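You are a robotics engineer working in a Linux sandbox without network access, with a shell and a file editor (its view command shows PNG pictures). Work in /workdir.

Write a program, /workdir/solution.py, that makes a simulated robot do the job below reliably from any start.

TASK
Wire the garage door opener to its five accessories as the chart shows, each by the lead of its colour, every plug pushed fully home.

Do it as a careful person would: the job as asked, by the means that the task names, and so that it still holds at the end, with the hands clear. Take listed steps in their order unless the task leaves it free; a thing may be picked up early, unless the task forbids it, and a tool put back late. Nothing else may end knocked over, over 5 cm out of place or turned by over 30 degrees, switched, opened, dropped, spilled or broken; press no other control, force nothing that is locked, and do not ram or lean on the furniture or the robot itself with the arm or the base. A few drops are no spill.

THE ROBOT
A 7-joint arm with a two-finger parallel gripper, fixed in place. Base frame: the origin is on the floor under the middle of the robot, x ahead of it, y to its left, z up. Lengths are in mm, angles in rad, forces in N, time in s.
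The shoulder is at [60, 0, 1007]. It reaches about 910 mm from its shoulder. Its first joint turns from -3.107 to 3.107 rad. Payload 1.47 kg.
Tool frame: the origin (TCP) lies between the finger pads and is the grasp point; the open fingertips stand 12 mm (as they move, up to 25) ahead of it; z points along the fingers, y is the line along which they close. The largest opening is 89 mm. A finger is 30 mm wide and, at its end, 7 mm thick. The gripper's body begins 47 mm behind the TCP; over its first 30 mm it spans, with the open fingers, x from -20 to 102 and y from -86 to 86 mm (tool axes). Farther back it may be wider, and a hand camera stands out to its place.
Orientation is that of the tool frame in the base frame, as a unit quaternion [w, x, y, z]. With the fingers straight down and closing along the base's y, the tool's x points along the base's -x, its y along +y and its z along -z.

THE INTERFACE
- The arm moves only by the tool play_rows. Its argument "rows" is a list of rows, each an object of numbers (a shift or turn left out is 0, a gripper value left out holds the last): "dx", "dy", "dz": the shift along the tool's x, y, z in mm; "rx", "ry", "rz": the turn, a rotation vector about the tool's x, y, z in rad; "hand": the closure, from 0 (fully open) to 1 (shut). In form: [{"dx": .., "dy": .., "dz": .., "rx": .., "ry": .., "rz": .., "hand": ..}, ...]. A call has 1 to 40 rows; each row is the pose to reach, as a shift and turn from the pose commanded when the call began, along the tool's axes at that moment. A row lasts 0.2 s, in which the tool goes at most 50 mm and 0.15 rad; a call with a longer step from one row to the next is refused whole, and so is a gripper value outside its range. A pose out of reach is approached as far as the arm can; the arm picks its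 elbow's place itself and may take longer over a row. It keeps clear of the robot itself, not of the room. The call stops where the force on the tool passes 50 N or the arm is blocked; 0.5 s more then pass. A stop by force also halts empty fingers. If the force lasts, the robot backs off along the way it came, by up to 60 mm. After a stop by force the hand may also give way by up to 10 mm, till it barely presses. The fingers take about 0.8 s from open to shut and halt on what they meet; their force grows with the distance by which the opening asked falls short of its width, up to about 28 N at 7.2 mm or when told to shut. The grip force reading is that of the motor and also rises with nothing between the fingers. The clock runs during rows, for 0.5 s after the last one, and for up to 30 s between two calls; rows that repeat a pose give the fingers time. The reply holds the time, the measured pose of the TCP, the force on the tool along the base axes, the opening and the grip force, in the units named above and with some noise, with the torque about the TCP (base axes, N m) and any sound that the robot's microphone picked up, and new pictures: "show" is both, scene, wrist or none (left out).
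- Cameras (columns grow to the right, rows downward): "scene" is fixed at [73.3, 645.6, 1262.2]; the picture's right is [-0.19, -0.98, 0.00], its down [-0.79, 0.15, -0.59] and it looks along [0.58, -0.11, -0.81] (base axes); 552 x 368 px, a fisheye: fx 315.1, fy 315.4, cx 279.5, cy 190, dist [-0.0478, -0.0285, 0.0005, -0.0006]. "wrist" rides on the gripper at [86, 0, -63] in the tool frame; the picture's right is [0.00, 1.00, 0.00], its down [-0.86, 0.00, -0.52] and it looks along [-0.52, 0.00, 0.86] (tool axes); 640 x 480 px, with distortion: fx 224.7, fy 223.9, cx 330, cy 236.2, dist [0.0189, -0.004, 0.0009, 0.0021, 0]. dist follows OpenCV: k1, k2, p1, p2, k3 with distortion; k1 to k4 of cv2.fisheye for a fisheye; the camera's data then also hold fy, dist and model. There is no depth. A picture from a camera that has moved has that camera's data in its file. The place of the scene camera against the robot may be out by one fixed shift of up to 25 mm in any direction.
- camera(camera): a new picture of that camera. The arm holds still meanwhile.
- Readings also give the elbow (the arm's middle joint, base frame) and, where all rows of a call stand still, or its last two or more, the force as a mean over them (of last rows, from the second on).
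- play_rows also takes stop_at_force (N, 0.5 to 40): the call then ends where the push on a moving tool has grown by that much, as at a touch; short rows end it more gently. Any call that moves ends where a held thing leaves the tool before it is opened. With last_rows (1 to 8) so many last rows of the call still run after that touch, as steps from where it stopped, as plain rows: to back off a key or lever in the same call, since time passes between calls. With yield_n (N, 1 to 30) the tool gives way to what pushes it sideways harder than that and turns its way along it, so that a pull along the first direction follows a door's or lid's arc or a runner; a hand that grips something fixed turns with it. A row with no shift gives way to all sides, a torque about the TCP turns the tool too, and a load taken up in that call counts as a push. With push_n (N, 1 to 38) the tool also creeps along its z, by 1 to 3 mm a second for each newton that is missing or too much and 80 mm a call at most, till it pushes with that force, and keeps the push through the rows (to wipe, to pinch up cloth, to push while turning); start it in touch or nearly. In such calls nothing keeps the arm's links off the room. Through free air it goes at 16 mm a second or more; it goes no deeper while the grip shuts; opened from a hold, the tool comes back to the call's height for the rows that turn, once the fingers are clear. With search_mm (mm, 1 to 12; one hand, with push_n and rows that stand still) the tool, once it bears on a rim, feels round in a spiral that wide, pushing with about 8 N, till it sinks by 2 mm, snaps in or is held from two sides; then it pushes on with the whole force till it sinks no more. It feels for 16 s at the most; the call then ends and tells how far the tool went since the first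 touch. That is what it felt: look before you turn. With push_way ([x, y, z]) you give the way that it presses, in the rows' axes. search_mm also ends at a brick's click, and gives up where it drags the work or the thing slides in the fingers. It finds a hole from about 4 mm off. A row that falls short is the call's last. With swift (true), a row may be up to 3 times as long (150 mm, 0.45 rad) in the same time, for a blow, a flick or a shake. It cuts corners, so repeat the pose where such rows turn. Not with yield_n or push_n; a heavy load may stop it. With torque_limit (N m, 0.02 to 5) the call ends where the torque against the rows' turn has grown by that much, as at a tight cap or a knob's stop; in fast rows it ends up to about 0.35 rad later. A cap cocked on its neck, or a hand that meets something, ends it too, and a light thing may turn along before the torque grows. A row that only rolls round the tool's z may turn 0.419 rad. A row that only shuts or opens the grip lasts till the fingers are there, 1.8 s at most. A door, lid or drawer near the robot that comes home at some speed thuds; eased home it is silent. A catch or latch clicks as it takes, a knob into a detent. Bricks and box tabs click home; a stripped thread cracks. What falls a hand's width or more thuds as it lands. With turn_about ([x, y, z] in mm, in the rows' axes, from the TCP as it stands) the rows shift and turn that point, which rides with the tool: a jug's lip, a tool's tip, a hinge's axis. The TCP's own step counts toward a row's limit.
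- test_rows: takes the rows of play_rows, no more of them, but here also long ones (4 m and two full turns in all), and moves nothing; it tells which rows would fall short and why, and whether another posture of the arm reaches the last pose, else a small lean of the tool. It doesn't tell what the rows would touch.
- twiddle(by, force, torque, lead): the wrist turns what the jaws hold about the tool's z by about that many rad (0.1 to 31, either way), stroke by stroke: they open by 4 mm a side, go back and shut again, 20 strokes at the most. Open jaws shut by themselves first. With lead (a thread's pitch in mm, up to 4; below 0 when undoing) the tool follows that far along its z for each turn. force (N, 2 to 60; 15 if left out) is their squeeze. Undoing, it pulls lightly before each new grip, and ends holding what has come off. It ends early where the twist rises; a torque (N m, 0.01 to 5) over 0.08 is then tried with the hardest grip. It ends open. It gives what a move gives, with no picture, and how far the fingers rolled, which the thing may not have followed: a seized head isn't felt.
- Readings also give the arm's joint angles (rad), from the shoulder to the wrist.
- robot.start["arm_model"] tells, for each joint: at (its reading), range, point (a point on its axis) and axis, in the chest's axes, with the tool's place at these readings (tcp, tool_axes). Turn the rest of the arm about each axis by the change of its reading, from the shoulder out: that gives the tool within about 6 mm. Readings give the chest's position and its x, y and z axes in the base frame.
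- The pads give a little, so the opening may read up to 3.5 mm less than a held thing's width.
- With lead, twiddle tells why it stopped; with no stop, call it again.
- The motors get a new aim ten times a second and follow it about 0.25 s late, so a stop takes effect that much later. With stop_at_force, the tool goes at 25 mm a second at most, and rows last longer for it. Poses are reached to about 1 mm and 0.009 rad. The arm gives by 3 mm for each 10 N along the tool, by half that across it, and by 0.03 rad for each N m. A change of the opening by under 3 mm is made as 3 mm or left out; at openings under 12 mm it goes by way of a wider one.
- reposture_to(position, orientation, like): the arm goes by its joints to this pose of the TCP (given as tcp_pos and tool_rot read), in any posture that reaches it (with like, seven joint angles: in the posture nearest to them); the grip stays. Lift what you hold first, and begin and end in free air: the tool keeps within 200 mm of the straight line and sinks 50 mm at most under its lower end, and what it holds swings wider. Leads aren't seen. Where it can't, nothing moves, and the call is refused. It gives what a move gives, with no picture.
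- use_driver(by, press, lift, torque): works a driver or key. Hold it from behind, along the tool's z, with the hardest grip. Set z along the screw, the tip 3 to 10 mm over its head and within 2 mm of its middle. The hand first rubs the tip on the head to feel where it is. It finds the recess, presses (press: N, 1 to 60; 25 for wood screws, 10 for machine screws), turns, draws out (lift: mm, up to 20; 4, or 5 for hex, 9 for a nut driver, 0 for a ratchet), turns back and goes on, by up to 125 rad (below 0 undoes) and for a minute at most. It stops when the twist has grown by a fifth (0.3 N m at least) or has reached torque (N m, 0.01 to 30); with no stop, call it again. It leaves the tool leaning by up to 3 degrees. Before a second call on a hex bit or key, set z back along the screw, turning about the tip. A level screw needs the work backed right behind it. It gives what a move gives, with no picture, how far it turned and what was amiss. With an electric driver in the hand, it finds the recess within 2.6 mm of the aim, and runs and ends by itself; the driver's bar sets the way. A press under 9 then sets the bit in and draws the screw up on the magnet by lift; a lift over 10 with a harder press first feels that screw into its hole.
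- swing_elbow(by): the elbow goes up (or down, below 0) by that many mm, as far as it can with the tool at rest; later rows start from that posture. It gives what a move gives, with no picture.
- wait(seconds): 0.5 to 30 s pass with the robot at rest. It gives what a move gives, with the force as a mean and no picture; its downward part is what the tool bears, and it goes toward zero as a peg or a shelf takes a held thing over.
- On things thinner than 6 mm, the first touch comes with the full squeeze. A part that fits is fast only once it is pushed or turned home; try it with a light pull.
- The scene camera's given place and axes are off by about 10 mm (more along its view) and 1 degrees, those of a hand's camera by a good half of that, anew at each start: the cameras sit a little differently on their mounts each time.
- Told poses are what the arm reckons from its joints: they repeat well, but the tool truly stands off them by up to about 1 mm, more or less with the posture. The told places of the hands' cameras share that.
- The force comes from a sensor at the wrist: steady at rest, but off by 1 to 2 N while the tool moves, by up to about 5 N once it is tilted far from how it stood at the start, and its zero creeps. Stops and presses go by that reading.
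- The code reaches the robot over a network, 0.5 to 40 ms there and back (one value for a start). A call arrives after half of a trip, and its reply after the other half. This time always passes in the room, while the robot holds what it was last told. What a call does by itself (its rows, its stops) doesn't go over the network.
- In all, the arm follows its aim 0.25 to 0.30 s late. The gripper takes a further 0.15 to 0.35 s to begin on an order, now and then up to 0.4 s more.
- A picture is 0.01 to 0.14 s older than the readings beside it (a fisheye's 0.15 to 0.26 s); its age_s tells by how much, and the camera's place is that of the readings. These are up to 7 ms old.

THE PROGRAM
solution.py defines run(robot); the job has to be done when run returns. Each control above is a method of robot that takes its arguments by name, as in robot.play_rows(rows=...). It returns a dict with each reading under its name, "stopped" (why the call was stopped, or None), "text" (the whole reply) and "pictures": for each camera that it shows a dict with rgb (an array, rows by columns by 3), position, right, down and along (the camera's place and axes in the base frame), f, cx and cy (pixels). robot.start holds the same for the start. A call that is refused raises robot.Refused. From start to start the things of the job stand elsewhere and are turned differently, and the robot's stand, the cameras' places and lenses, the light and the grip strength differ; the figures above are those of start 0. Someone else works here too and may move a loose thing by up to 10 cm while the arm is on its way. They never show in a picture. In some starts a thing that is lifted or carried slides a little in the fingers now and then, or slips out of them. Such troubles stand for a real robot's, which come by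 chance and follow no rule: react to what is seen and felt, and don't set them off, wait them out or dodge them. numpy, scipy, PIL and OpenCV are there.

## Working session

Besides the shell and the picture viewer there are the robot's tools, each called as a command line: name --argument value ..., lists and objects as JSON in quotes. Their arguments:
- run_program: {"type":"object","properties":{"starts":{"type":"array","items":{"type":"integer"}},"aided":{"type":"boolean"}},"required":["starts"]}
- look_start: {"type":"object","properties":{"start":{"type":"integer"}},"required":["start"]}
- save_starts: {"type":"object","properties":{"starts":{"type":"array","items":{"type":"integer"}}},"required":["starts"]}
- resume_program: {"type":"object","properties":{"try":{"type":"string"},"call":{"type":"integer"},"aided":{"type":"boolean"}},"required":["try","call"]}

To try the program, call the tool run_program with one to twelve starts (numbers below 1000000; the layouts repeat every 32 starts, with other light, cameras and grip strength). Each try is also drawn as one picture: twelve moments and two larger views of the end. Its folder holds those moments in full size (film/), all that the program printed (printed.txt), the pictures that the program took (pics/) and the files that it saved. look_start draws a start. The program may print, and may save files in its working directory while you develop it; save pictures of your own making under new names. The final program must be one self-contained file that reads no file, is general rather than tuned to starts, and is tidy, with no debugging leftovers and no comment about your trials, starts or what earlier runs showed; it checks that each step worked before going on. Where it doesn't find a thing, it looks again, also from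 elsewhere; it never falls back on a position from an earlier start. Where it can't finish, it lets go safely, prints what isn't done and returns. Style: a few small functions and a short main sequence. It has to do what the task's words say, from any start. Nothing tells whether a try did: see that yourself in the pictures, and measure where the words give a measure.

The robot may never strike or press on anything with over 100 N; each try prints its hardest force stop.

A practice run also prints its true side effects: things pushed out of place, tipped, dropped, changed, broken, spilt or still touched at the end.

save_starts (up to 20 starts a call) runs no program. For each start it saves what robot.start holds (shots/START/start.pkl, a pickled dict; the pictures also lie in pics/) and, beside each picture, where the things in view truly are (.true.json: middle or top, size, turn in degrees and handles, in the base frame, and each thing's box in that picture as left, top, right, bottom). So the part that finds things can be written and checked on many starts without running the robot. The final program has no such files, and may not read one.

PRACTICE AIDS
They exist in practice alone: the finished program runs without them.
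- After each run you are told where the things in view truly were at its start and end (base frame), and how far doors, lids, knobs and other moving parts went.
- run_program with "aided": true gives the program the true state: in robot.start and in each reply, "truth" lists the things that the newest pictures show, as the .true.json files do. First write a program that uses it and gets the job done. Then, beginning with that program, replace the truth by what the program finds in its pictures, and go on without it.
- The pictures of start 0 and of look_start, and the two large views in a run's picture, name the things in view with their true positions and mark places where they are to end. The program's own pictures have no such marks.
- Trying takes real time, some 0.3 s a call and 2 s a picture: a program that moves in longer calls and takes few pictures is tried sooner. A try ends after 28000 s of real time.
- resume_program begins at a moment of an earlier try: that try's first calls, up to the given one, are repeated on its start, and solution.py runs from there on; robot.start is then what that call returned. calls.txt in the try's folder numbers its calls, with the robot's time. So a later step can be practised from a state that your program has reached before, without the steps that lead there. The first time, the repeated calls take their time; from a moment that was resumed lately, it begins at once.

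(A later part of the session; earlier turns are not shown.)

```bash
cd /workdir && grep -n "touched" src/60_grasp.py && wc -l solution.py && sed -n 1,330p solution.py
```

```text
78:    """Come down at a grip's position till the fingertips touch; returns the height of what they touched."""
82:    touched = arm.position[2] - finger_drop(arm.rotation)
84:    return touched
96:        touched = touch_down(arm, position + entry)
97:        D('  touched', touched, touched - bench.level)  #D
98:        if touched - bench.level > 8:
171:            touched = touch_down(arm, position)
175:            D('  tug', bench.locate(position)[:2].round(), 'cost', _, 'touch', touched - bench.level, 'w', arm.width)  #D
1115 solution.py
"""Wire the garage door opener to its five accessories, using the hand camera and the force sensor.

The robot finds the row of sockets and calibrates its camera on them, parts leads that are hooked into each other,
pushes plug after plug in till it snaps home, and at last looks at every socket again.
"""
import itertools

import cv2
import numpy as np
from scipy.optimize import least_squares, minimize
from scipy.spatial.transform import Rotation

UP = np.array([0.0, 0.0, 1.0])

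# The equipment, in mm. Sockets lie in one row; their places count leftward from port 3.
BENCH_HEIGHT = 740.0  # a first guess for the search; it is measured afterwards
SOCKET_HEIGHT = 50.0
SOCKETS = {  # name: place, width and height of the opening
    "port 1": (90, 4.5, 4.5), "port 2": (45, 13, 9), "port 3": (0, 13, 9),
    "port 4": (-45, 6.5, 6.5), "port 5": (-90, 4.5, 4.5),
    "beam sender": (300, 4.5, 4.5), "wall control": (200, 13, 9), "entry keypad": (-190, 13, 9),
    "backup battery": (-287, 6.5, 6.5), "beam receiver": (-378, 4.5, 4.5),
}
CHART = {
    "yellow": ("port 1", "beam sender"), "blue": ("port 2", "entry keypad"),
    "white": ("port 3", "wall control"), "red": ("port 4", "backup battery"),
    "green": ("port 5", "beam receiver"),
}
LANES = {  # the places between which a lead's second plug waits, so that no other cable comes to hang over it
    "yellow": (225, 260), "white": (90, 160), "blue": (-8, 8), "red": (-245, -80), "green": (-343, -323),
}
ORDER = [  # a socket that comes up again has its lead's lane checked once more
    "beam receiver", "backup battery", "wall control", "port 2", "beam receiver", "port 4",
    "wall control", "entry keypad", "beam sender", "port 3", "port 1", "port 5",
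]
HOME, LOOSE = "home", "not pushed home"  # the states of a plug in a socket
COLOURS = {name: colour for colour, names in CHART.items() for name in names}
TIP = {"yellow": 12.0, "blue": 11.0, "white": 11.0, "red": 8.0, "green": 12.0}  # the length that enters a socket
HUES = {  # log(red / green) and log(blue / green), less those of the wood
    "wood": (0.02, 0.0), "yellow": (-0.03, -0.52), "blue": (-0.5, 0.78), "white": (-0.18, 0.3),
    "red": (0.65, 0.3), "green": (-0.65, 0.0),
}
BODY, THICK, SLEEVE = 28.0, 15.0, 10.5  # a plug's body: its length, its width and height; its cable sleeve's width

# The hand.
TILT = 0.26  # the fingers lean toward the plug's tip, which keeps the hand off the devices
OPENING = 24.0  # narrow, so that no cable gets in beside a plug
GRIP_BACK = 12.0  # from the middle of a plug's body to the TCP
STANDOFF = 42.0  # from a plug's body to the front, where the socket shows beyond the plug
CLEAR = 150.0  # a height for the TCP above all cables and devices
CAMERA = np.array([86.0, 0.0, -63.0])  # in the tool frame
FINGER_EDGE = np.array([-15.0, 0.0, 24.5])  # the fingertips' leading edge, likewise


def pose_of(reply):
    return np.array(reply["tcp_pos"], float), Rotation.from_quat(np.roll(reply["tool_rot"], -1)).as_matrix()


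def axes(yaw):
    """The level directions ahead and to the left for this heading."""
    return np.array([np.cos(yaw), np.sin(yaw), 0.0]), np.array([-np.sin(yaw), np.cos(yaw), 0.0])


def turn(vector):
    return Rotation.from_rotvec(vector).as_matrix()


def attitude(yaw, tilt=0.0):
    """Fingers down and leaning ahead by tilt, camera behind them."""
    ahead, left = axes(yaw)
    return np.column_stack([-ahead, left, -UP]) @ turn([0, -tilt, 0])


def wrap(angle):
    return (angle + np.pi) % (2 * np.pi) - np.pi


# ---- Moving the arm ----

class Kinematics:
    """The arm's model, used to pick postures from which a whole sequence of poses can be reached."""

    def __init__(self, start):
        model, chest = start["arm_model"], np.array(start["chest position"])
        self.zero, self.limits = np.array(model["at"]), np.array(model["range"])
        self.points, self.axes = np.array(model["point"]) + chest, np.array(model["axis"])
        self.tcp, self.tool = np.array(model["tcp"]) + chest, np.array(model["tool_axes"]).T

    def forward(self, joints):
        rotation, shift, directions, points = np.eye(3), np.zeros(3), [], []
        for axis, point, step in zip(self.axes, self.points, turn(self.axes * (joints - self.zero)[:, None])):
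            directions.append(rotation @ axis)
            points.append(rotation @ point + shift)
            shift, rotation = shift + rotation @ (point - step @ point), rotation @ step
        tcp = rotation @ self.tcp + shift
        return tcp, rotation @ self.tool, np.c_[np.cross(directions, tcp - points) / 300, directions].T

    def solve(self, position, rotation, joints):
        for _ in range(40):
            tcp, tool, jacobian = self.forward(joints)
            error = np.r_[(position - tcp) / 300, Rotation.from_matrix(rotation @ tool.T).as_rotvec()]
            if np.linalg.norm(error) < 0.003:
                return joints
            step = jacobian.T @ np.linalg.solve(jacobian @ jacobian.T + 1e-3 * np.eye(6), error)
            joints = joints + step * min(1, 0.3 / abs(step).max())
        return None

    def nearer(self, position, radius):
        """The position, drawn in to this distance from the arm's upright axis."""
        outward = (position - self.points[0]) * [1, 1, 0]
        return position - outward * max(0, 1 - radius / np.linalg.norm(outward))

    def strain(self, joints, poses):
        """How awkward it is to go through the poses from these joints: 0 is ideal, 10 and more impossible."""
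        course, here = [joints], self.forward(joints)[:2]
        for pose in poses:
            for between in interpolate(here, pose, 50, 0.2):
                course.append(self.solve(*between, course[-1]))
                if course[-1] is None:
                    return 100.0
            here = pose
        course = np.array(course)
        room = min((course - self.limits[:, 0]).min(), (self.limits[:, 1] - course).min(), course[:, 3].min() - 0.5)
        swing = abs(course[:, 2]).max()
        return 30 * max(0.3 - room, 0) + swing + 10 * (room < 0 or swing > 1.5)

    def posture(self, poses):
        """The least strain for the poses, and the joints at the first pose that give it."""
        position, rotation = poses[0]
        bearing = np.arctan2(*(position - self.points[0])[1::-1])
        wrist = bearing - np.arctan2(-rotation[0, 1], rotation[1, 1]) - np.pi
        options, flip = [(100.0, None)], np.array([0, 0.3, 0, -0.5, np.pi, -1.2, np.pi])
        for swing in (0, -0.4, 0.4, -0.7, 0.7, -1.0, 1.0, -1.3, 1.3):
            seed = [bearing + swing, 0.35 + 0.3 * swing ** 2, -swing, 2.0, 0.8 * swing, 0.6, wrist - 0.5 * swing]
            for flipped in (0, 1):
                joints = self.solve(position, rotation, seed + flipped * flip)
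                if joints is not None:
                    options.append((self.strain(wrap(joints), poses[1:]) + 0.5 * flipped, wrap(joints)))
        return min(options, key=lambda option: option[0])


def interpolate(begin, end, step, angle):
    """Evenly spaced poses after begin, up to end."""
    shift, spin = end[0] - begin[0], Rotation.from_matrix(begin[1].T @ end[1]).as_rotvec()
    count = int(max(1, np.ceil(np.linalg.norm(shift) / step), np.ceil(np.linalg.norm(spin) / angle)))
    return [(begin[0] + shift * i / count, begin[1] @ turn(spin * i / count)) for i in range(1, count + 1)]


def raised(pose, height):
    return np.r_[pose[0][:2], max(pose[0][2], height)], pose[1]


class Arm:
    """Moves in the base frame. Keeps the last reply, the measured pose and the commanded one (aim)."""

    def __init__(self, robot):
        self.robot, self.kinematics, self.sounds = robot, Kinematics(robot.start), []
        self.read(robot.start, resync=True)

    def read(self, reply, resync=False):
        self.reply, (self.position, self.rotation) = reply, pose_of(reply)
        self.force = np.array(reply.get("mean force", reply["contact_force"]), float)
        self.joints, self.width = np.array(reply["joint angles"]), reply["gripper_width"]
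        self.stopped = reply["stopped"] is not None or "out of reach" in reply["text"]
        self.sounds += [sound for sound in ("snap", "pop") if sound in str(reply.get("heard"))]
        if resync or self.stopped:
            self.aim = self.position, self.rotation

    def move(self, position=None, rotation=None, via=(), opening=None, step=45.0, rest=0, **options):
        """Go straight to a pose, by way of the poses in via; step is the distance per row, rest the rows at the end."""
        goal = self.aim[0] if position is None else position, self.aim[1] if rotation is None else rotation
        corners = [self.aim, *via, goal]
        poses = [pose for pair in zip(corners, corners[1:]) for pose in interpolate(*pair, step, 0.13)] + [goal] * rest
        hand = {} if opening is None else {"hand": float(1 - opening / 88.0)}
        while poses:
            batch, poses, (origin, frame) = poses[:40], poses[40:], self.aim
            rows = [np.r_[frame.T @ (p - origin), Rotation.from_matrix(frame.T @ r).as_rotvec()] for p, r in batch]
            rows = [dict(zip(("dx", "dy", "dz", "rx", "ry", "rz"), row.tolist()), **hand) for row in rows]
            self.aim = batch[-1]
            self.read(self.robot.play_rows(rows=rows, **options))
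            if self.stopped:
                return False
        return True

    def settle(self, position, rotation):
        """Go to a pose in free air, and take out what error remains."""
        self.move(position, rotation, step=15, rest=1)
        for _ in range(2):
            error, twist = position - self.position, rotation @ self.rotation.T
            if np.linalg.norm(error) > 0.3 or Rotation.from_matrix(twist).magnitude() > 0.008:
                self.move(self.aim[0] + error, twist @ self.aim[1], rest=1)
                self.aim = self.aim if np.linalg.norm(error) < 1 else (position, rotation)

    def prepare(self, poses, clear):
        """Go to the first pose, in a posture that also reaches the others; clear is a height above all things."""
        position, rotation = poses[0]
        above = raised(poses[0], clear)
        present = self.kinematics.strain(self.joints, [raised(self.aim, clear), above, *poses])
        for radius in (500, 430):
            high = self.kinematics.nearer(raised(above, clear + 110)[0], radius)
            strain, joints = self.kinematics.posture([(high, rotation), above, *poses])
            if present < min(strain + (0.5 if poses[1:] else 4), 10):
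                return self.move(position, rotation, via=[raised(self.aim, clear), above])
            if strain >= 10:
                return False
            self.move(self.kinematics.nearer(np.r_[self.aim[0][:2], high[2]], radius), via=[raised(self.aim, clear)])
            if self.reposture(high, rotation, joints):
                return self.move(position, rotation, via=[above])
            present = np.inf
        return False

    def reposture(self, position, rotation, joints, splits=2):
        """Change to these joints; where the robot finds no way, go there in halves."""
        quaternion = np.roll(Rotation.from_matrix(rotation).as_quat(), 1)
        try:
            self.read(self.robot.reposture_to(position=position.tolist(), orientation=quaternion.tolist(),
                                              like=joints.tolist()), resync=True)
            return not self.stopped
        except self.robot.Refused:
            middle, spot = (self.joints + joints) / 2, (self.position + position) / 2 + 40 * UP
            return bool(splits) and self.reposture(spot, self.kinematics.forward(middle)[1], middle, splits - 1) \
                and self.reposture(position, rotation, joints, splits - 1)

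    def look(self, mount):
        self.move(rest=0, show="wrist")
        return View(self.reply, mount)


# ---- Pictures ----

class View:
    """A picture of the hand camera, with the pose it was taken from."""

    def __init__(self, reply, mount):
        data = reply["pictures"]["wrist"]
        self.rgb = data["rgb"].astype(np.float32)
        self.grey = np.log(self.rgb.mean(2) + 10)
        self.lens = data["f"], data["fy"], data["cx"], data["cy"], *data["dist"]
        self.tcp, self.tool = pose_of(reply)
        self.told = self.tcp + self.tool @ CAMERA, np.column_stack([data["right"], data["down"], data["along"]])
        self.correct(mount)

    def correct(self, mount):
        """Apply the shift and turn by which the camera really sits off its told place."""
        position, rotation = self.told
        self.position, self.rotation = position + rotation @ mount[:3], rotation @ turn(mount[3:])

    def project(self, points):
        fx, fy, cx, cy, k1, k2, p1, p2, k3 = self.lens
        local = (points - self.position) @ self.rotation
        x, y = (local[..., i] / np.maximum(local[..., 2], 1e-3) for i in (0, 1))
        r2 = np.minimum(x * x + y * y, 5.0)
        gain = 1 + r2 * (k1 + r2 * (k2 + r2 * k3))
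        return np.stack([cx + fx * (x * gain + 2 * p1 * x * y + p2 * (r2 + 2 * x * x)),
                         cy + fy * (y * gain + 2 * p2 * x * y + p1 * (r2 + 2 * y * y))], -1)

    def sample(self, image, points):
        """The image's values at a 2-D array of points in the room; 0 outside the picture."""
        pixels = self.project(points).astype(np.float32)
        return cv2.remap(image, pixels[..., 0], pixels[..., 1], cv2.INTER_LINEAR)


def grid(centre, down, across, height, width, step):
    """Points on a plane around centre, as a 2-D array."""
    rows, columns = (np.arange(-round(size / step / 2), round(size / step / 2) + 1) * step for size in (height, width))
    return centre + rows[:, None, None] * down + columns[:, None] * across


def correlate(image, pattern, floor):
    """Normalised correlation that fades where the image has less contrast than floor."""
    pattern = np.float32((pattern - pattern.mean()) / pattern.std() / pattern.size)
    box = np.full_like(pattern, 1 / pattern.size)
    fit, mean, power = (cv2.matchTemplate(a, b, cv2.TM_CCORR)
                        for a, b in ((image, pattern), (image, box), (image ** 2, box)))
    return fit / np.sqrt(np.maximum(power - mean ** 2, 0) + floor ** 2)


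# ---- Finding the sockets ----

def find_opener(view, step=2.5):
    """The best match for the opener's front (pale strip and number tags on a dark face): score, port 3, heading."""
    grey = cv2.GaussianBlur(view.grey, (0, 0), 0.8)
    heights = BENCH_HEIGHT + SOCKET_HEIGHT + np.array([-26, -9, 9, 21, 35, 46])
    places = np.arange(-117.5, 118, step)
    strip = abs(places) < 112.5
    tags = strip & (abs((places + 22.5) % 45 - 22.5) < 10)
    pattern = np.array([0 * strip, strip, strip, tags, tags, 0 * strip], float)
    depths, sides = np.arange(350, 850, step), np.arange(-550, 550, step)
    best = (-1.0, None, None)
    for yaw in np.radians(np.arange(-45, 91, 2.5)):
        ahead, left = axes(yaw)
        points = depths[:, None, None, None] * ahead + heights[:, None, None] * UP + sides[:, None] * left
        score = correlate(view.sample(grey, points.reshape(-1, len(sides), 3)), pattern, 0.15)[::len(heights)]
        i, j = np.unravel_index(score.argmax(), score.shape)
        if score[i, j] > best[0]:
            port = depths[i] * ahead + sides[j + len(places) // 2] * left + (BENCH_HEIGHT + SOCKET_HEIGHT) * UP
            best = (score[i, j], port, yaw)
    return best


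def find_hole(view, name, guess, yaw, reach, margin=4.5, step=0.25):
    """The middle of a socket's dark opening on the plane of the fronts, within reach of guess; or None."""
    _, width, height = SOCKETS[name]
    _, left = axes(yaw)
    shape = grid(np.zeros(2), np.array([1.0, 0]), np.array([0, 1.0]), height + 2 * margin, width + 2 * margin, step)
    inside = np.linalg.norm(shape / [height / 2, width / 2], ord=2 if width == height else np.inf, axis=-1) < 1
    pattern = -cv2.GaussianBlur(np.float32(inside), (0, 0), 0.6 / step)
    points = grid(guess, UP, left, height + 2 * (margin + reach), width + 2 * (margin + reach), step)
    patch = np.exp(view.sample(view.grey, points))
    score = correlate(patch / np.percentile(patch, 70), pattern, 0.03)
    i, j = np.unravel_index(score.argmax(), score.shape)
    if score[i, j] < 0.75 or not (0 < i < score.shape[0] - 1 and 0 < j < score.shape[1] - 1):
        return None
    hole = patch[i:i + len(pattern), j:j + pattern.shape[1]]
    dark = np.clip((0.85 - hole / np.median(hole[~inside])) / 0.3, 0, 1)
    dark *= cv2.dilate(np.uint8(inside), np.ones((11, 11)))
    if not dark.any():
        return None
    return np.average(points[i:i + len(pattern), j:j + pattern.shape[1]].reshape(-1, 3), 0, dark.ravel())


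class Bench:
    """The row of sockets and the camera's true mount, fitted together to all sightings of the sockets."""

    def __init__(self, port, yaw):
        self.first = np.r_[np.zeros(6), port, yaw, [place for place, _, _ in SOCKETS.values()]]
        self.doubt = np.r_[5, 5, 10, [0.01] * 3, [20] * 3, 0.1, [0.05] * 5, [0.5] * 5]
        self.sightings = []
        self.adopt(self.first)
```

```bash
cd /workdir && sed -n 330,720p solution.py
```

```text
    def adopt(self, values):
        self.values, self.mount, self.origin, self.yaw = values, values[:6], values[6:9], values[9]
        self.ahead, self.left = axes(self.yaw)
        self.sockets = dict(zip(SOCKETS, self.origin + values[10:, None] * self.left))
        self.level = self.origin[2] - SOCKET_HEIGHT

    def feel(self, level):
        """Take the bench's height from a touch, which tells it better than the pictures do."""
        self.first[8], self.doubt[8] = level + SOCKET_HEIGHT, 0.05
        self.fit()

    def point(self, back, place, height):
        """So far back from the fronts, left of port 3 and above the bench."""
        return self.origin - back * self.ahead + place * self.left + (height - SOCKET_HEIGHT) * UP

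    def locate(self, point):
        """The reverse of point."""
        return (point - self.origin + SOCKET_HEIGHT * UP) @ np.array([-self.ahead, self.left, UP]).T

    def sight(self, view, reach):
        view.correct(self.mount)
        near = [name for name, socket in self.sockets.items() if np.linalg.norm(socket - view.position) < 380]
        holes = {name: find_hole(view, name, self.sockets[name], self.yaw, reach) for name in near}
        self.sightings += [(view, name, view.project(hole)) for name, hole in holes.items() if hole is not None]

    def misfit(self, values):
        self.adopt(values)
        for view in {view for view, _, _ in self.sightings}:
            view.correct(self.mount)
        errors = [view.project(self.sockets[name]) - pixel for view, name, pixel in self.sightings]
        return np.r_[np.ravel(errors) / 0.5, (values - self.first) / self.doubt]

    def fit(self):
        """Returns the typical error in pixels."""
        result = least_squares(self.misfit, self.values, loss="soft_l1", x_scale=self.doubt)
        return np.median(abs(self.misfit(result.x)[:-len(self.first)])) * 0.5 if self.sightings else np.inf


def survey(arm):
    """Find the row of devices and calibrate the camera on its sockets."""
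    view = View(arm.reply, np.zeros(6))
    for bearing in (0.6, 0.2, 1.1, -0.3, 0.8, 0.4):
        score, port, yaw = find_opener(view)
        bench = calibrate(arm, Bench(port, yaw)) if score > 0.68 else None
        if bench:
            return bench
        arm.prepare([(350 * axes(bearing)[0] + 1060 * UP, attitude(bearing - 0.3, 0.2))], clear=1060)
        view = arm.look(np.zeros(6))
    return None


def calibrate(arm, bench):
    """Look at the sockets from several sides; returns the fitted bench, or None if they don't fit."""
    views, stations = [], [(120, 0, 150, 0, 0.45), (100, 180, 130, 0.55, 0.4), (100, 230, 130, -0.2, 0.15),
                           (90, 60, 120, -0.7, 0.5), (100, -230, 130, -0.45, 0.45)]
    for back, place, height, yaw, tilt in stations:
        pose = bench.point(back, place, height), attitude(bench.yaw + yaw, tilt)
        arm.prepare([pose], clear=bench.level + CLEAR if views else 1000)
        views.append(arm.look(bench.mount))
        bench.sight(views[-1], 16)
        if len(bench.sightings) < 3:
            return None
        bench.fit()
    bench.sightings = []
    for view in views:
        bench.sight(view, 3)
    return bench if bench.fit() < 0.4 and {name for _, name, _ in bench.sightings} == set(SOCKETS) else None


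# ---- Finding plugs and cables ----

def paint(view, bench):
    """For each colour, how surely each pixel shows it (0 to 1); colours are judged against the bench's wood."""
    light = np.log(cv2.GaussianBlur(view.rgb, (0, 0), 0.7) + 4)
    spots = grid(bench.point(130, bench.locate(view.position)[1], 0), bench.ahead, bench.left, 220, 400, 4)
    wood = view.sample(light, spots).reshape(-1, 3)
    light -= np.median(wood[wood[:, 1] > 0], 0)
    hue = light[..., [0, 2]] - light[..., 1:2]
    distance = np.array([np.linalg.norm(hue - np.float32(value), axis=-1) for value in HUES.values()])
    share = np.exp((distance.min(0) - distance) / 0.05)
    shares = dict(zip(HUES, share / share.sum(0)))
    shares["white"] *= 1 - cv2.dilate(shares["blue"], np.ones((3, 3)))  # blue blurred with wood looks white
    return shares


class Plug:
    """A plug on the bench: the middle of its body, the heading of its tip, and how well it matched."""

    def __init__(self, colour, centre, yaw, score=0.0):
        self.colour, self.centre, self.yaw, self.score = colour, centre, wrap(yaw), score
        self.ahead, self.left = axes(yaw)

    def points(self, local):
        """Points given along the plug, to its left and above its middle."""
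        return self.centre + local @ np.array([self.ahead, self.left, UP])

    def distance(self, other):
        return np.linalg.norm(self.centre - other.centre)


def strip(begin, end, sides, height):
    """Points in a plug's own frame, in lines along it."""
    return np.array([[(x, y, height) for y in sides] for x in np.arange(begin, end + 0.1, 2.0)])


def outline(colour):
    """Probes around a plug's middle: on the plug, and beside it."""
    nose = TIP[colour] * (colour == "white")  # a white plug's metal tip looks like the plug itself
    on = strip(-12, 12, (-5.5, -2, 2, 5.5), 7.5), strip(-26, -16, (-1.5, 1.5), 2), strip(16, 12 + nose, (-3, 3), 3)
    beside = (strip(-14, 14, (-9.5, 9.5), 0), strip(-26, -16, (-7.5, 7.5), 0),
              strip(16 + nose, 20 + nose, (-6, -3, 0, 3, 6), 0))
    return [np.concatenate([part.reshape(-1, 3) for part in parts]) for parts in (on, beside)]


def refine(view, own, evidence, plug):
    """The best fit near a plug's pose. Of a probe beside it, either the upper or the lower end is in view."""
    on, beside = outline(plug.colour)
    beside = beside + np.array([UP, -UP])[:, None] * THICK / 2

    def moved(change):
        return Plug(plug.colour, plug.centre + np.r_[change[:2], 0], plug.yaw + change[2] / 20)

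    def misfit(change):
        trial = moved(change)
        spill = view.sample(own, trial.points(beside)).min(0).mean()
        return 1.5 * spill - view.sample(evidence, trial.points(on[None])).mean()

    fit = minimize(misfit, np.zeros(3), method="Nelder-Mead",
                   options=dict(initial_simplex=np.r_[np.zeros((1, 3)), 2 * np.eye(3)], xatol=0.05, fatol=1e-3))
    plug = moved(fit.x)
    cord, beyond = (view.sample(own, plug.points(strip(x, x + 10, np.arange(-9, 10, 1.5), -2))).max(1).mean()
                    for x in (-42, 32))
    plug.score = -0.8 * fit.fun + 0.2 * (cord - beyond)
    return plug


def template(colour, yaw, step, half):
    """A plug seen from above, on a grid: positive on it and negative beside it."""
    pattern = np.zeros((2 * half + 1,) * 2, np.float32)
    for local, weight in zip(outline(colour), (0.5, -0.5)):
        spots = Plug(colour, np.zeros(3), yaw).points(local * (1.1 if weight < 0 else 1))[:, :2]
        cells = np.clip(np.round(spots / step).astype(int) + half, 0, 2 * half)
        np.add.at(pattern, tuple(cells.T), weight / len(local))
    return pattern


def find_plugs(view, shares, colour, bench, around, reach):
    """The loose plugs of a colour within reach of a point, best match first."""
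    evidence, step, half = shares[colour] - shares["wood"], 2.0, 16
    points = grid(np.r_[around[:2], bench.level + 11], *axes(0), *[2 * (reach + half * step)] * 2, step)
    plan, yaws = view.sample(evidence, points), np.radians(np.arange(0, 360, 10))
    scores = np.array([cv2.matchTemplate(plan, template(colour, yaw, step, half), cv2.TM_CCORR) for yaw in yaws])
    points = points[half:-half, half:-half]
    best = scores.max(0) * ((bench.origin - points) @ bench.ahead > 15)
    plugs = []
    while best.max() > 0.35 and len(plugs) < 4:
        i, j = np.unravel_index(best.argmax(), best.shape)
        centre, yaw = np.r_[points[i, j, :2], bench.level + THICK / 2], yaws[scores[:, i, j].argmax()]
        plug = max((refine(view, shares[colour], evidence, Plug(colour, centre, yaw + flip)) for flip in (0, np.pi)),
                   key=lambda plug: plug.score + 0.03 * plug.ahead @ bench.ahead)
        offsets = points - plug.centre
        best[i, j] = best[(abs(offsets @ plug.ahead) < 36) & (abs(offsets @ plug.left) < 13)] = 0
        if 18 < bench.locate(plug.centre)[0] < 300 and all(plug.distance(other) > 13 for other in plugs):
            plugs.append(plug)
    return sorted(plugs, key=lambda plug: -plug.score)


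def trace(view, shares, plug):
    """Poses along a plug's cable, 6 mm apart and each heading toward the plug. The cable may pass under others."""
    evidence = 0.6 * shares[plug.colour] ** 0.3 + 0.4 * (1 - shares["wood"])
    bends = np.array(list(itertools.product(np.linspace(-0.4, 0.4, 9), np.linspace(-0.5, 0.5, 5))))
    arcs = bends[:, :1] + bends[:, 1:] * 0.2 * np.arange(12)
    course = [Plug(plug.colour, plug.points(np.array([-22, 0, -3.5])), plug.yaw)]
    while len(course) < 45:
        yaws = course[-1].yaw + arcs
        rays = course[-1].centre - 2 * np.cumsum(np.stack([np.cos(yaws), np.sin(yaws), 0 * yaws], -1), 1)
        fit = view.sample(evidence, rays).mean(1) - 0.1 * abs(bends).sum(1)
        if fit.max() < 0.25:
            break
        course.append(Plug(plug.colour, rays[fit.argmax(), 2], yaws[fit.argmax(), 2]))
    return course


def centre_line(view, shares, plug):
    """Points 1 mm apart, from the front of a plug's body along its cable."""
    body = plug.centre + np.outer(range(14, -22, -1), plug.ahead)
    return np.concatenate([body] + [spot.centre - np.outer(range(6), spot.ahead) for spot in trace(view, shares, plug)])


def covered(view, own, other):
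    """How far along one centre line the picture first shows the other's colour; None if it nowhere does.

    Thin cables blur with the bench, so both colours are taken from the cables themselves, near by.
    """
    apart = np.linalg.norm(own[:, None] - other, axis=-1)
    tints = [view.sample(view.rgb, line[None])[0] for line in (own, other)]
    weights = [np.exp(-np.linalg.norm(own[:, None] - line, axis=-1) / 8) * (apart.min(axis) > 5) + 1e-12
               for line, axis in ((own, 1), (other, 0))]
    mine, theirs = (weight @ tint / weight.sum(1, keepdims=True) for weight, tint in zip(weights, tints))
    hidden = (apart.min(1) < 3) & (((tints[0] - mine) * (theirs - mine)).sum(1) > 0.6 * ((theirs - mine) ** 2).sum(1))
    return int(hidden.argmax()) if hidden.any() else None


# ---- Gripping and carrying ----

def hand_corners(opening):
    """The corners of the fingertips and of the gripper's body, in the tool frame."""
    return (np.array([(x, side * (opening / 2 + 7), 24.5) for x in (-15, 15) for side in (-1, 1)]),
            np.array([(x, side * (opening / 2 + 45), -47) for x in (-20, 102) for side in (-1, 1)]))


def finger_drop(rotation):
    """How far the fingertips stand below the TCP."""
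    return -(hand_corners(OPENING)[0] @ rotation[2]).min()


class Grip:
    """The fingers at both sides of a thing on the bench, their tips just off it, the TCP this far behind its middle.

    Fingers that come down with a skew turn the thing in line with them as they shut.
    """

    def __init__(self, bench, thing, tilt, skew=0.0, behind=GRIP_BACK):
        self.bench, self.tilt, self.skew = bench, tilt, skew
        self.rotation, self.opening = attitude(thing.yaw + skew, tilt), OPENING + 35 * abs(np.sin(skew))
        spot = thing.centre - behind * axes(thing.yaw + skew)[0]
        self.position = np.r_[spot[:2], bench.level + finger_drop(self.rotation) + 1]
        self.pose = self.position, self.rotation

    def clears_devices(self, shift=0):
        fingers, body = (self.bench.locate(self.position + shift + corners @ self.rotation.T)[:, 0]
                         for corners in hand_corners(self.opening))
        return fingers.min() > 12 and body.min() > 6

    def clutter(self, sights, depth, shift=0):
        """The area that all sights show as cable in the fingers' way, down to a depth below the TCP."""
        half, down = self.opening / 2, np.arange(-30, depth + 1, 3.0)
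        across, sides = np.arange(-17, 18, 2.0), np.arange(-half - 9, half + 10, 2.0)
        local = np.stack(np.meshgrid(across, sides, down, indexing="ij"), -1).reshape(1, -1, 3)
        points, under = self.position + shift + local @ self.rotation.T, abs(local[..., 1]) > half - 2
        taken = [view.sample(others, points) + under * view.sample(own, points) for view, others, own in sights]
        return (np.min(taken, 0) > 0.5).reshape(-1, len(down)).any(1).sum() * 4.0


def obstacles(view, shares, plug):
    """Where a picture shows cables other than the plug's own, and where it shows its own cable."""
    box = np.array([(x, y, z) for x in (-BODY, BODY) for y in (-10, 10) for z in (-8, 9)])
    outside = np.ones_like(view.grey)
    cv2.fillConvexPoly(outside, cv2.convexHull(view.project(plug.points(box)).round().astype(np.int32)), 0)
    masks = {colour: shares[colour] * (outside if colour in ("white", plug.colour) else 1) for colour in CHART}
    own = masks.pop(plug.colour)
    return view, sum(masks.values()), own


def choose_entry(sights, plug, grip):
    """The shift from the grip to the nearest place where the fingers can come down beside other cables."""
    sights = [obstacles(*sight, plug) for sight in sights]
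    shifts = [x * plug.ahead + y * plug.left for x in range(-80, 61, 10) for y in (0, -25, 25, -40, 40, -55, 55)]

    def cost(shift):
        return (max(grip.clutter(sights, 15, shift) - 12, 0) + 0.3 * np.linalg.norm(shift)
                + 15 * (abs(shift @ plug.left) > 1) + 10 * shift.any())
    return min((shift for shift in shifts if not shift.any() or grip.clears_devices(shift)), key=cost)


def clear_spot(sight, bench, plug, lane):
    """Where to lay a plug down: in the lane, near by and away from cables."""
    view, others, own = obstacles(*sight, plug)
    spots = [Plug(plug.colour, bench.point(back, place, THICK / 2), bench.yaw)
             for back in range(90, 151, 10) for place in np.linspace(lane[0] + 5, lane[1] - 5, 9)]

    def cost(spot):
        footprint = spot.points(strip(-44, 32, np.arange(-26, 27, 2.0), -2))
        return 4 * view.sample(others + 0.5 * own, footprint).sum() + 0.5 * spot.distance(plug)
    return min(spots, key=cost)


def touch_down(arm, position):
    """Come down at a grip's position till the fingertips touch; returns the height of what they touched."""
    axis = arm.aim[1][:, 2]
    if arm.move(position + 8 * UP, via=[(position - 65 * axis, arm.aim[1])], step=10, stop_at_force=6):
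        arm.move(position - 6 * UP, step=1.5, stop_at_force=3)
    touched = arm.position[2] - finger_drop(arm.rotation)
    arm.settle(np.r_[position[:2], arm.position[2] + 1], arm.aim[1])
    return touched


def take(arm, bench, plug, grip, entry):
    """Shut the fingers on a plug, pushing cables aside on the way from the entry. Tells whether they hold it."""
    position, rotation = grip.pose
    arm.move(position + entry - 90 * rotation[:, 2], rotation, opening=grip.opening)
    if abs(entry @ plug.left) > 1:
        over = position + (THICK + 1) * UP
        arm.move(over + entry, via=[(position + entry - 65 * rotation[:, 2], rotation)], step=10, stop_at_force=6)
        arm.move(position, via=[(over, rotation)], step=5, stop_at_force=5)
    else:
        touched = touch_down(arm, position + entry)
        if touched - bench.level > 8:
            return False
        if entry.any():
            arm.move(np.r_[position[:2], arm.aim[0][2]], step=5, stop_at_force=6)
    arm.move(opening=0, rest=1)
    if arm.width > THICK + 1.2:  # a cable lies beside the plug: grip above it
        arm.move(opening=grip.opening + 4, rest=1)
        arm.move(np.r_[arm.aim[0][:2], position[2] + 5.5], rest=1)
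        arm.move(opening=0, rest=1)
    return abs(arm.width - THICK) < 1.2


def let_go(arm, bench):
    """Open and rise clear. A cable that catches on a finger is given slack, so that it can slip off."""
    arm.move(opening=max(OPENING, arm.width + 6), rest=1)
    for limit in (5, 5, 10, 20, 40):
        away = arm.aim[0] - 60 * arm.aim[1][:, 2], arm.aim[1]
        arm.move(*raised(away, bench.level + 200), via=[away], step=20, stop_at_force=limit)
        if arm.reply["stopped"] is None:
            break
        if np.linalg.norm(arm.force) > 1.5:
            arm.move(arm.position + 35 * arm.force / np.linalg.norm(arm.force), step=10, stop_at_force=5)


def route(bench, start, held, target, tilt, height):
    """Poses that carry a held plug up to a height, across and down to the target."""
    rotation = attitude(target.yaw, tilt)
    end = target.centre - rotation @ held
    top = bench.level + height - (rotation @ held)[2]
    lifted = np.r_[start[0][:2], top] - max(0, 75 - bench.locate(start[0])[0]) * bench.ahead
    return [(lifted, start[1]), (np.r_[end[:2], top], rotation), (end, rotation)]


def carry(arm, poses):
    """Tells whether the plug got there, unhindered and still in the fingers."""
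    *via, end = poses
    return arm.move(*end, via=via, step=15, stop_at_force=8) and abs(arm.width - THICK) < 2


def lay_down(arm, bench, held, spot, tilt, height):
    """Carry the held plug over a spot, lower it till it bears on something, and let go."""
    above = Plug(spot.colour, spot.centre + 12 * UP, spot.yaw)
    carry(arm, route(bench, arm.aim, held, above, tilt, height))
    if arm.width > 3:
        floor = bench.level + finger_drop(arm.rotation) + 1
        arm.move(np.r_[arm.aim[0][:2], floor], step=3, stop_at_force=3)
    let_go(arm, bench)


def tug(arm, bench, sight, plug, lane):
    """Draw a plug that is hard to grip into the open by its cable, which also turns it toward the devices."""
    sights, options = [obstacles(*sight, plug)], []
    for index, spot in list(enumerate(trace(*sight, plug)))[3:29]:
        for skew in (0, -0.5, 0.5, np.pi, np.pi - 0.5, np.pi + 0.5):
            grip = Grip(bench, spot, 0.0, skew, behind=0)
            if grip.clears_devices():
                awkward = 4 * abs(index - 7) + 30 * abs(np.sin(skew)) + 20 * abs(wrap(spot.yaw + skew - bench.yaw))
                options.append((grip.clutter(sights, 24) + awkward, grip))
    for _, grip in sorted(options, key=lambda option: option[0])[:24:3]:
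        position, rotation = grip.pose
        back, place, height = bench.locate(position)
        back, place = np.clip(back, 110, 170), place + np.clip(np.clip(place, *lane) - place, -70, 70)
        poses = [(position + 20 * UP, rotation), (bench.point(back, place, height + 20), attitude(bench.yaw)),
                 (bench.point(back + 55, place, height + 6), attitude(bench.yaw))]
        if arm.prepare([(position + 100 * UP, rotation), grip.pose, *poses], bench.level + CLEAR):
            arm.move(opening=grip.opening)
            touched = touch_down(arm, position)
            arm.move(opening=0, rest=1)
            if 1 < arm.width < 7:
                arm.move(*poses[-1], via=poses[:-1], step=8, stop_at_force=5)
            let_go(arm, bench)
            return


# ---- Pushing a plug home ----

class Mating:
    """Pushes a plug into a socket by feel; held is the middle of the plug's body in the tool frame."""

    def __init__(self, arm, bench, socket, held, gap):
        self.arm, self.socket, self.held = arm, socket, held
        self.frame, self.rotation = np.array([bench.ahead, bench.left, UP]), arm.aim[1]
        self.tare, self.mark = arm.force, len(arm.sounds)
        arm.settle(socket - (gap + BODY / 2) * bench.ahead - self.rotation @ held, self.rotation)
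        self.lag = arm.aim[0] - arm.position

    @property
    def gap(self):
        """From the plug's body to the front, as long as the plug doesn't slide in the fingers."""
        return (self.socket - self.arm.position - self.arm.rotation @ self.held) @ self.frame[0] - BODY / 2

    @property
    def offset(self):
```

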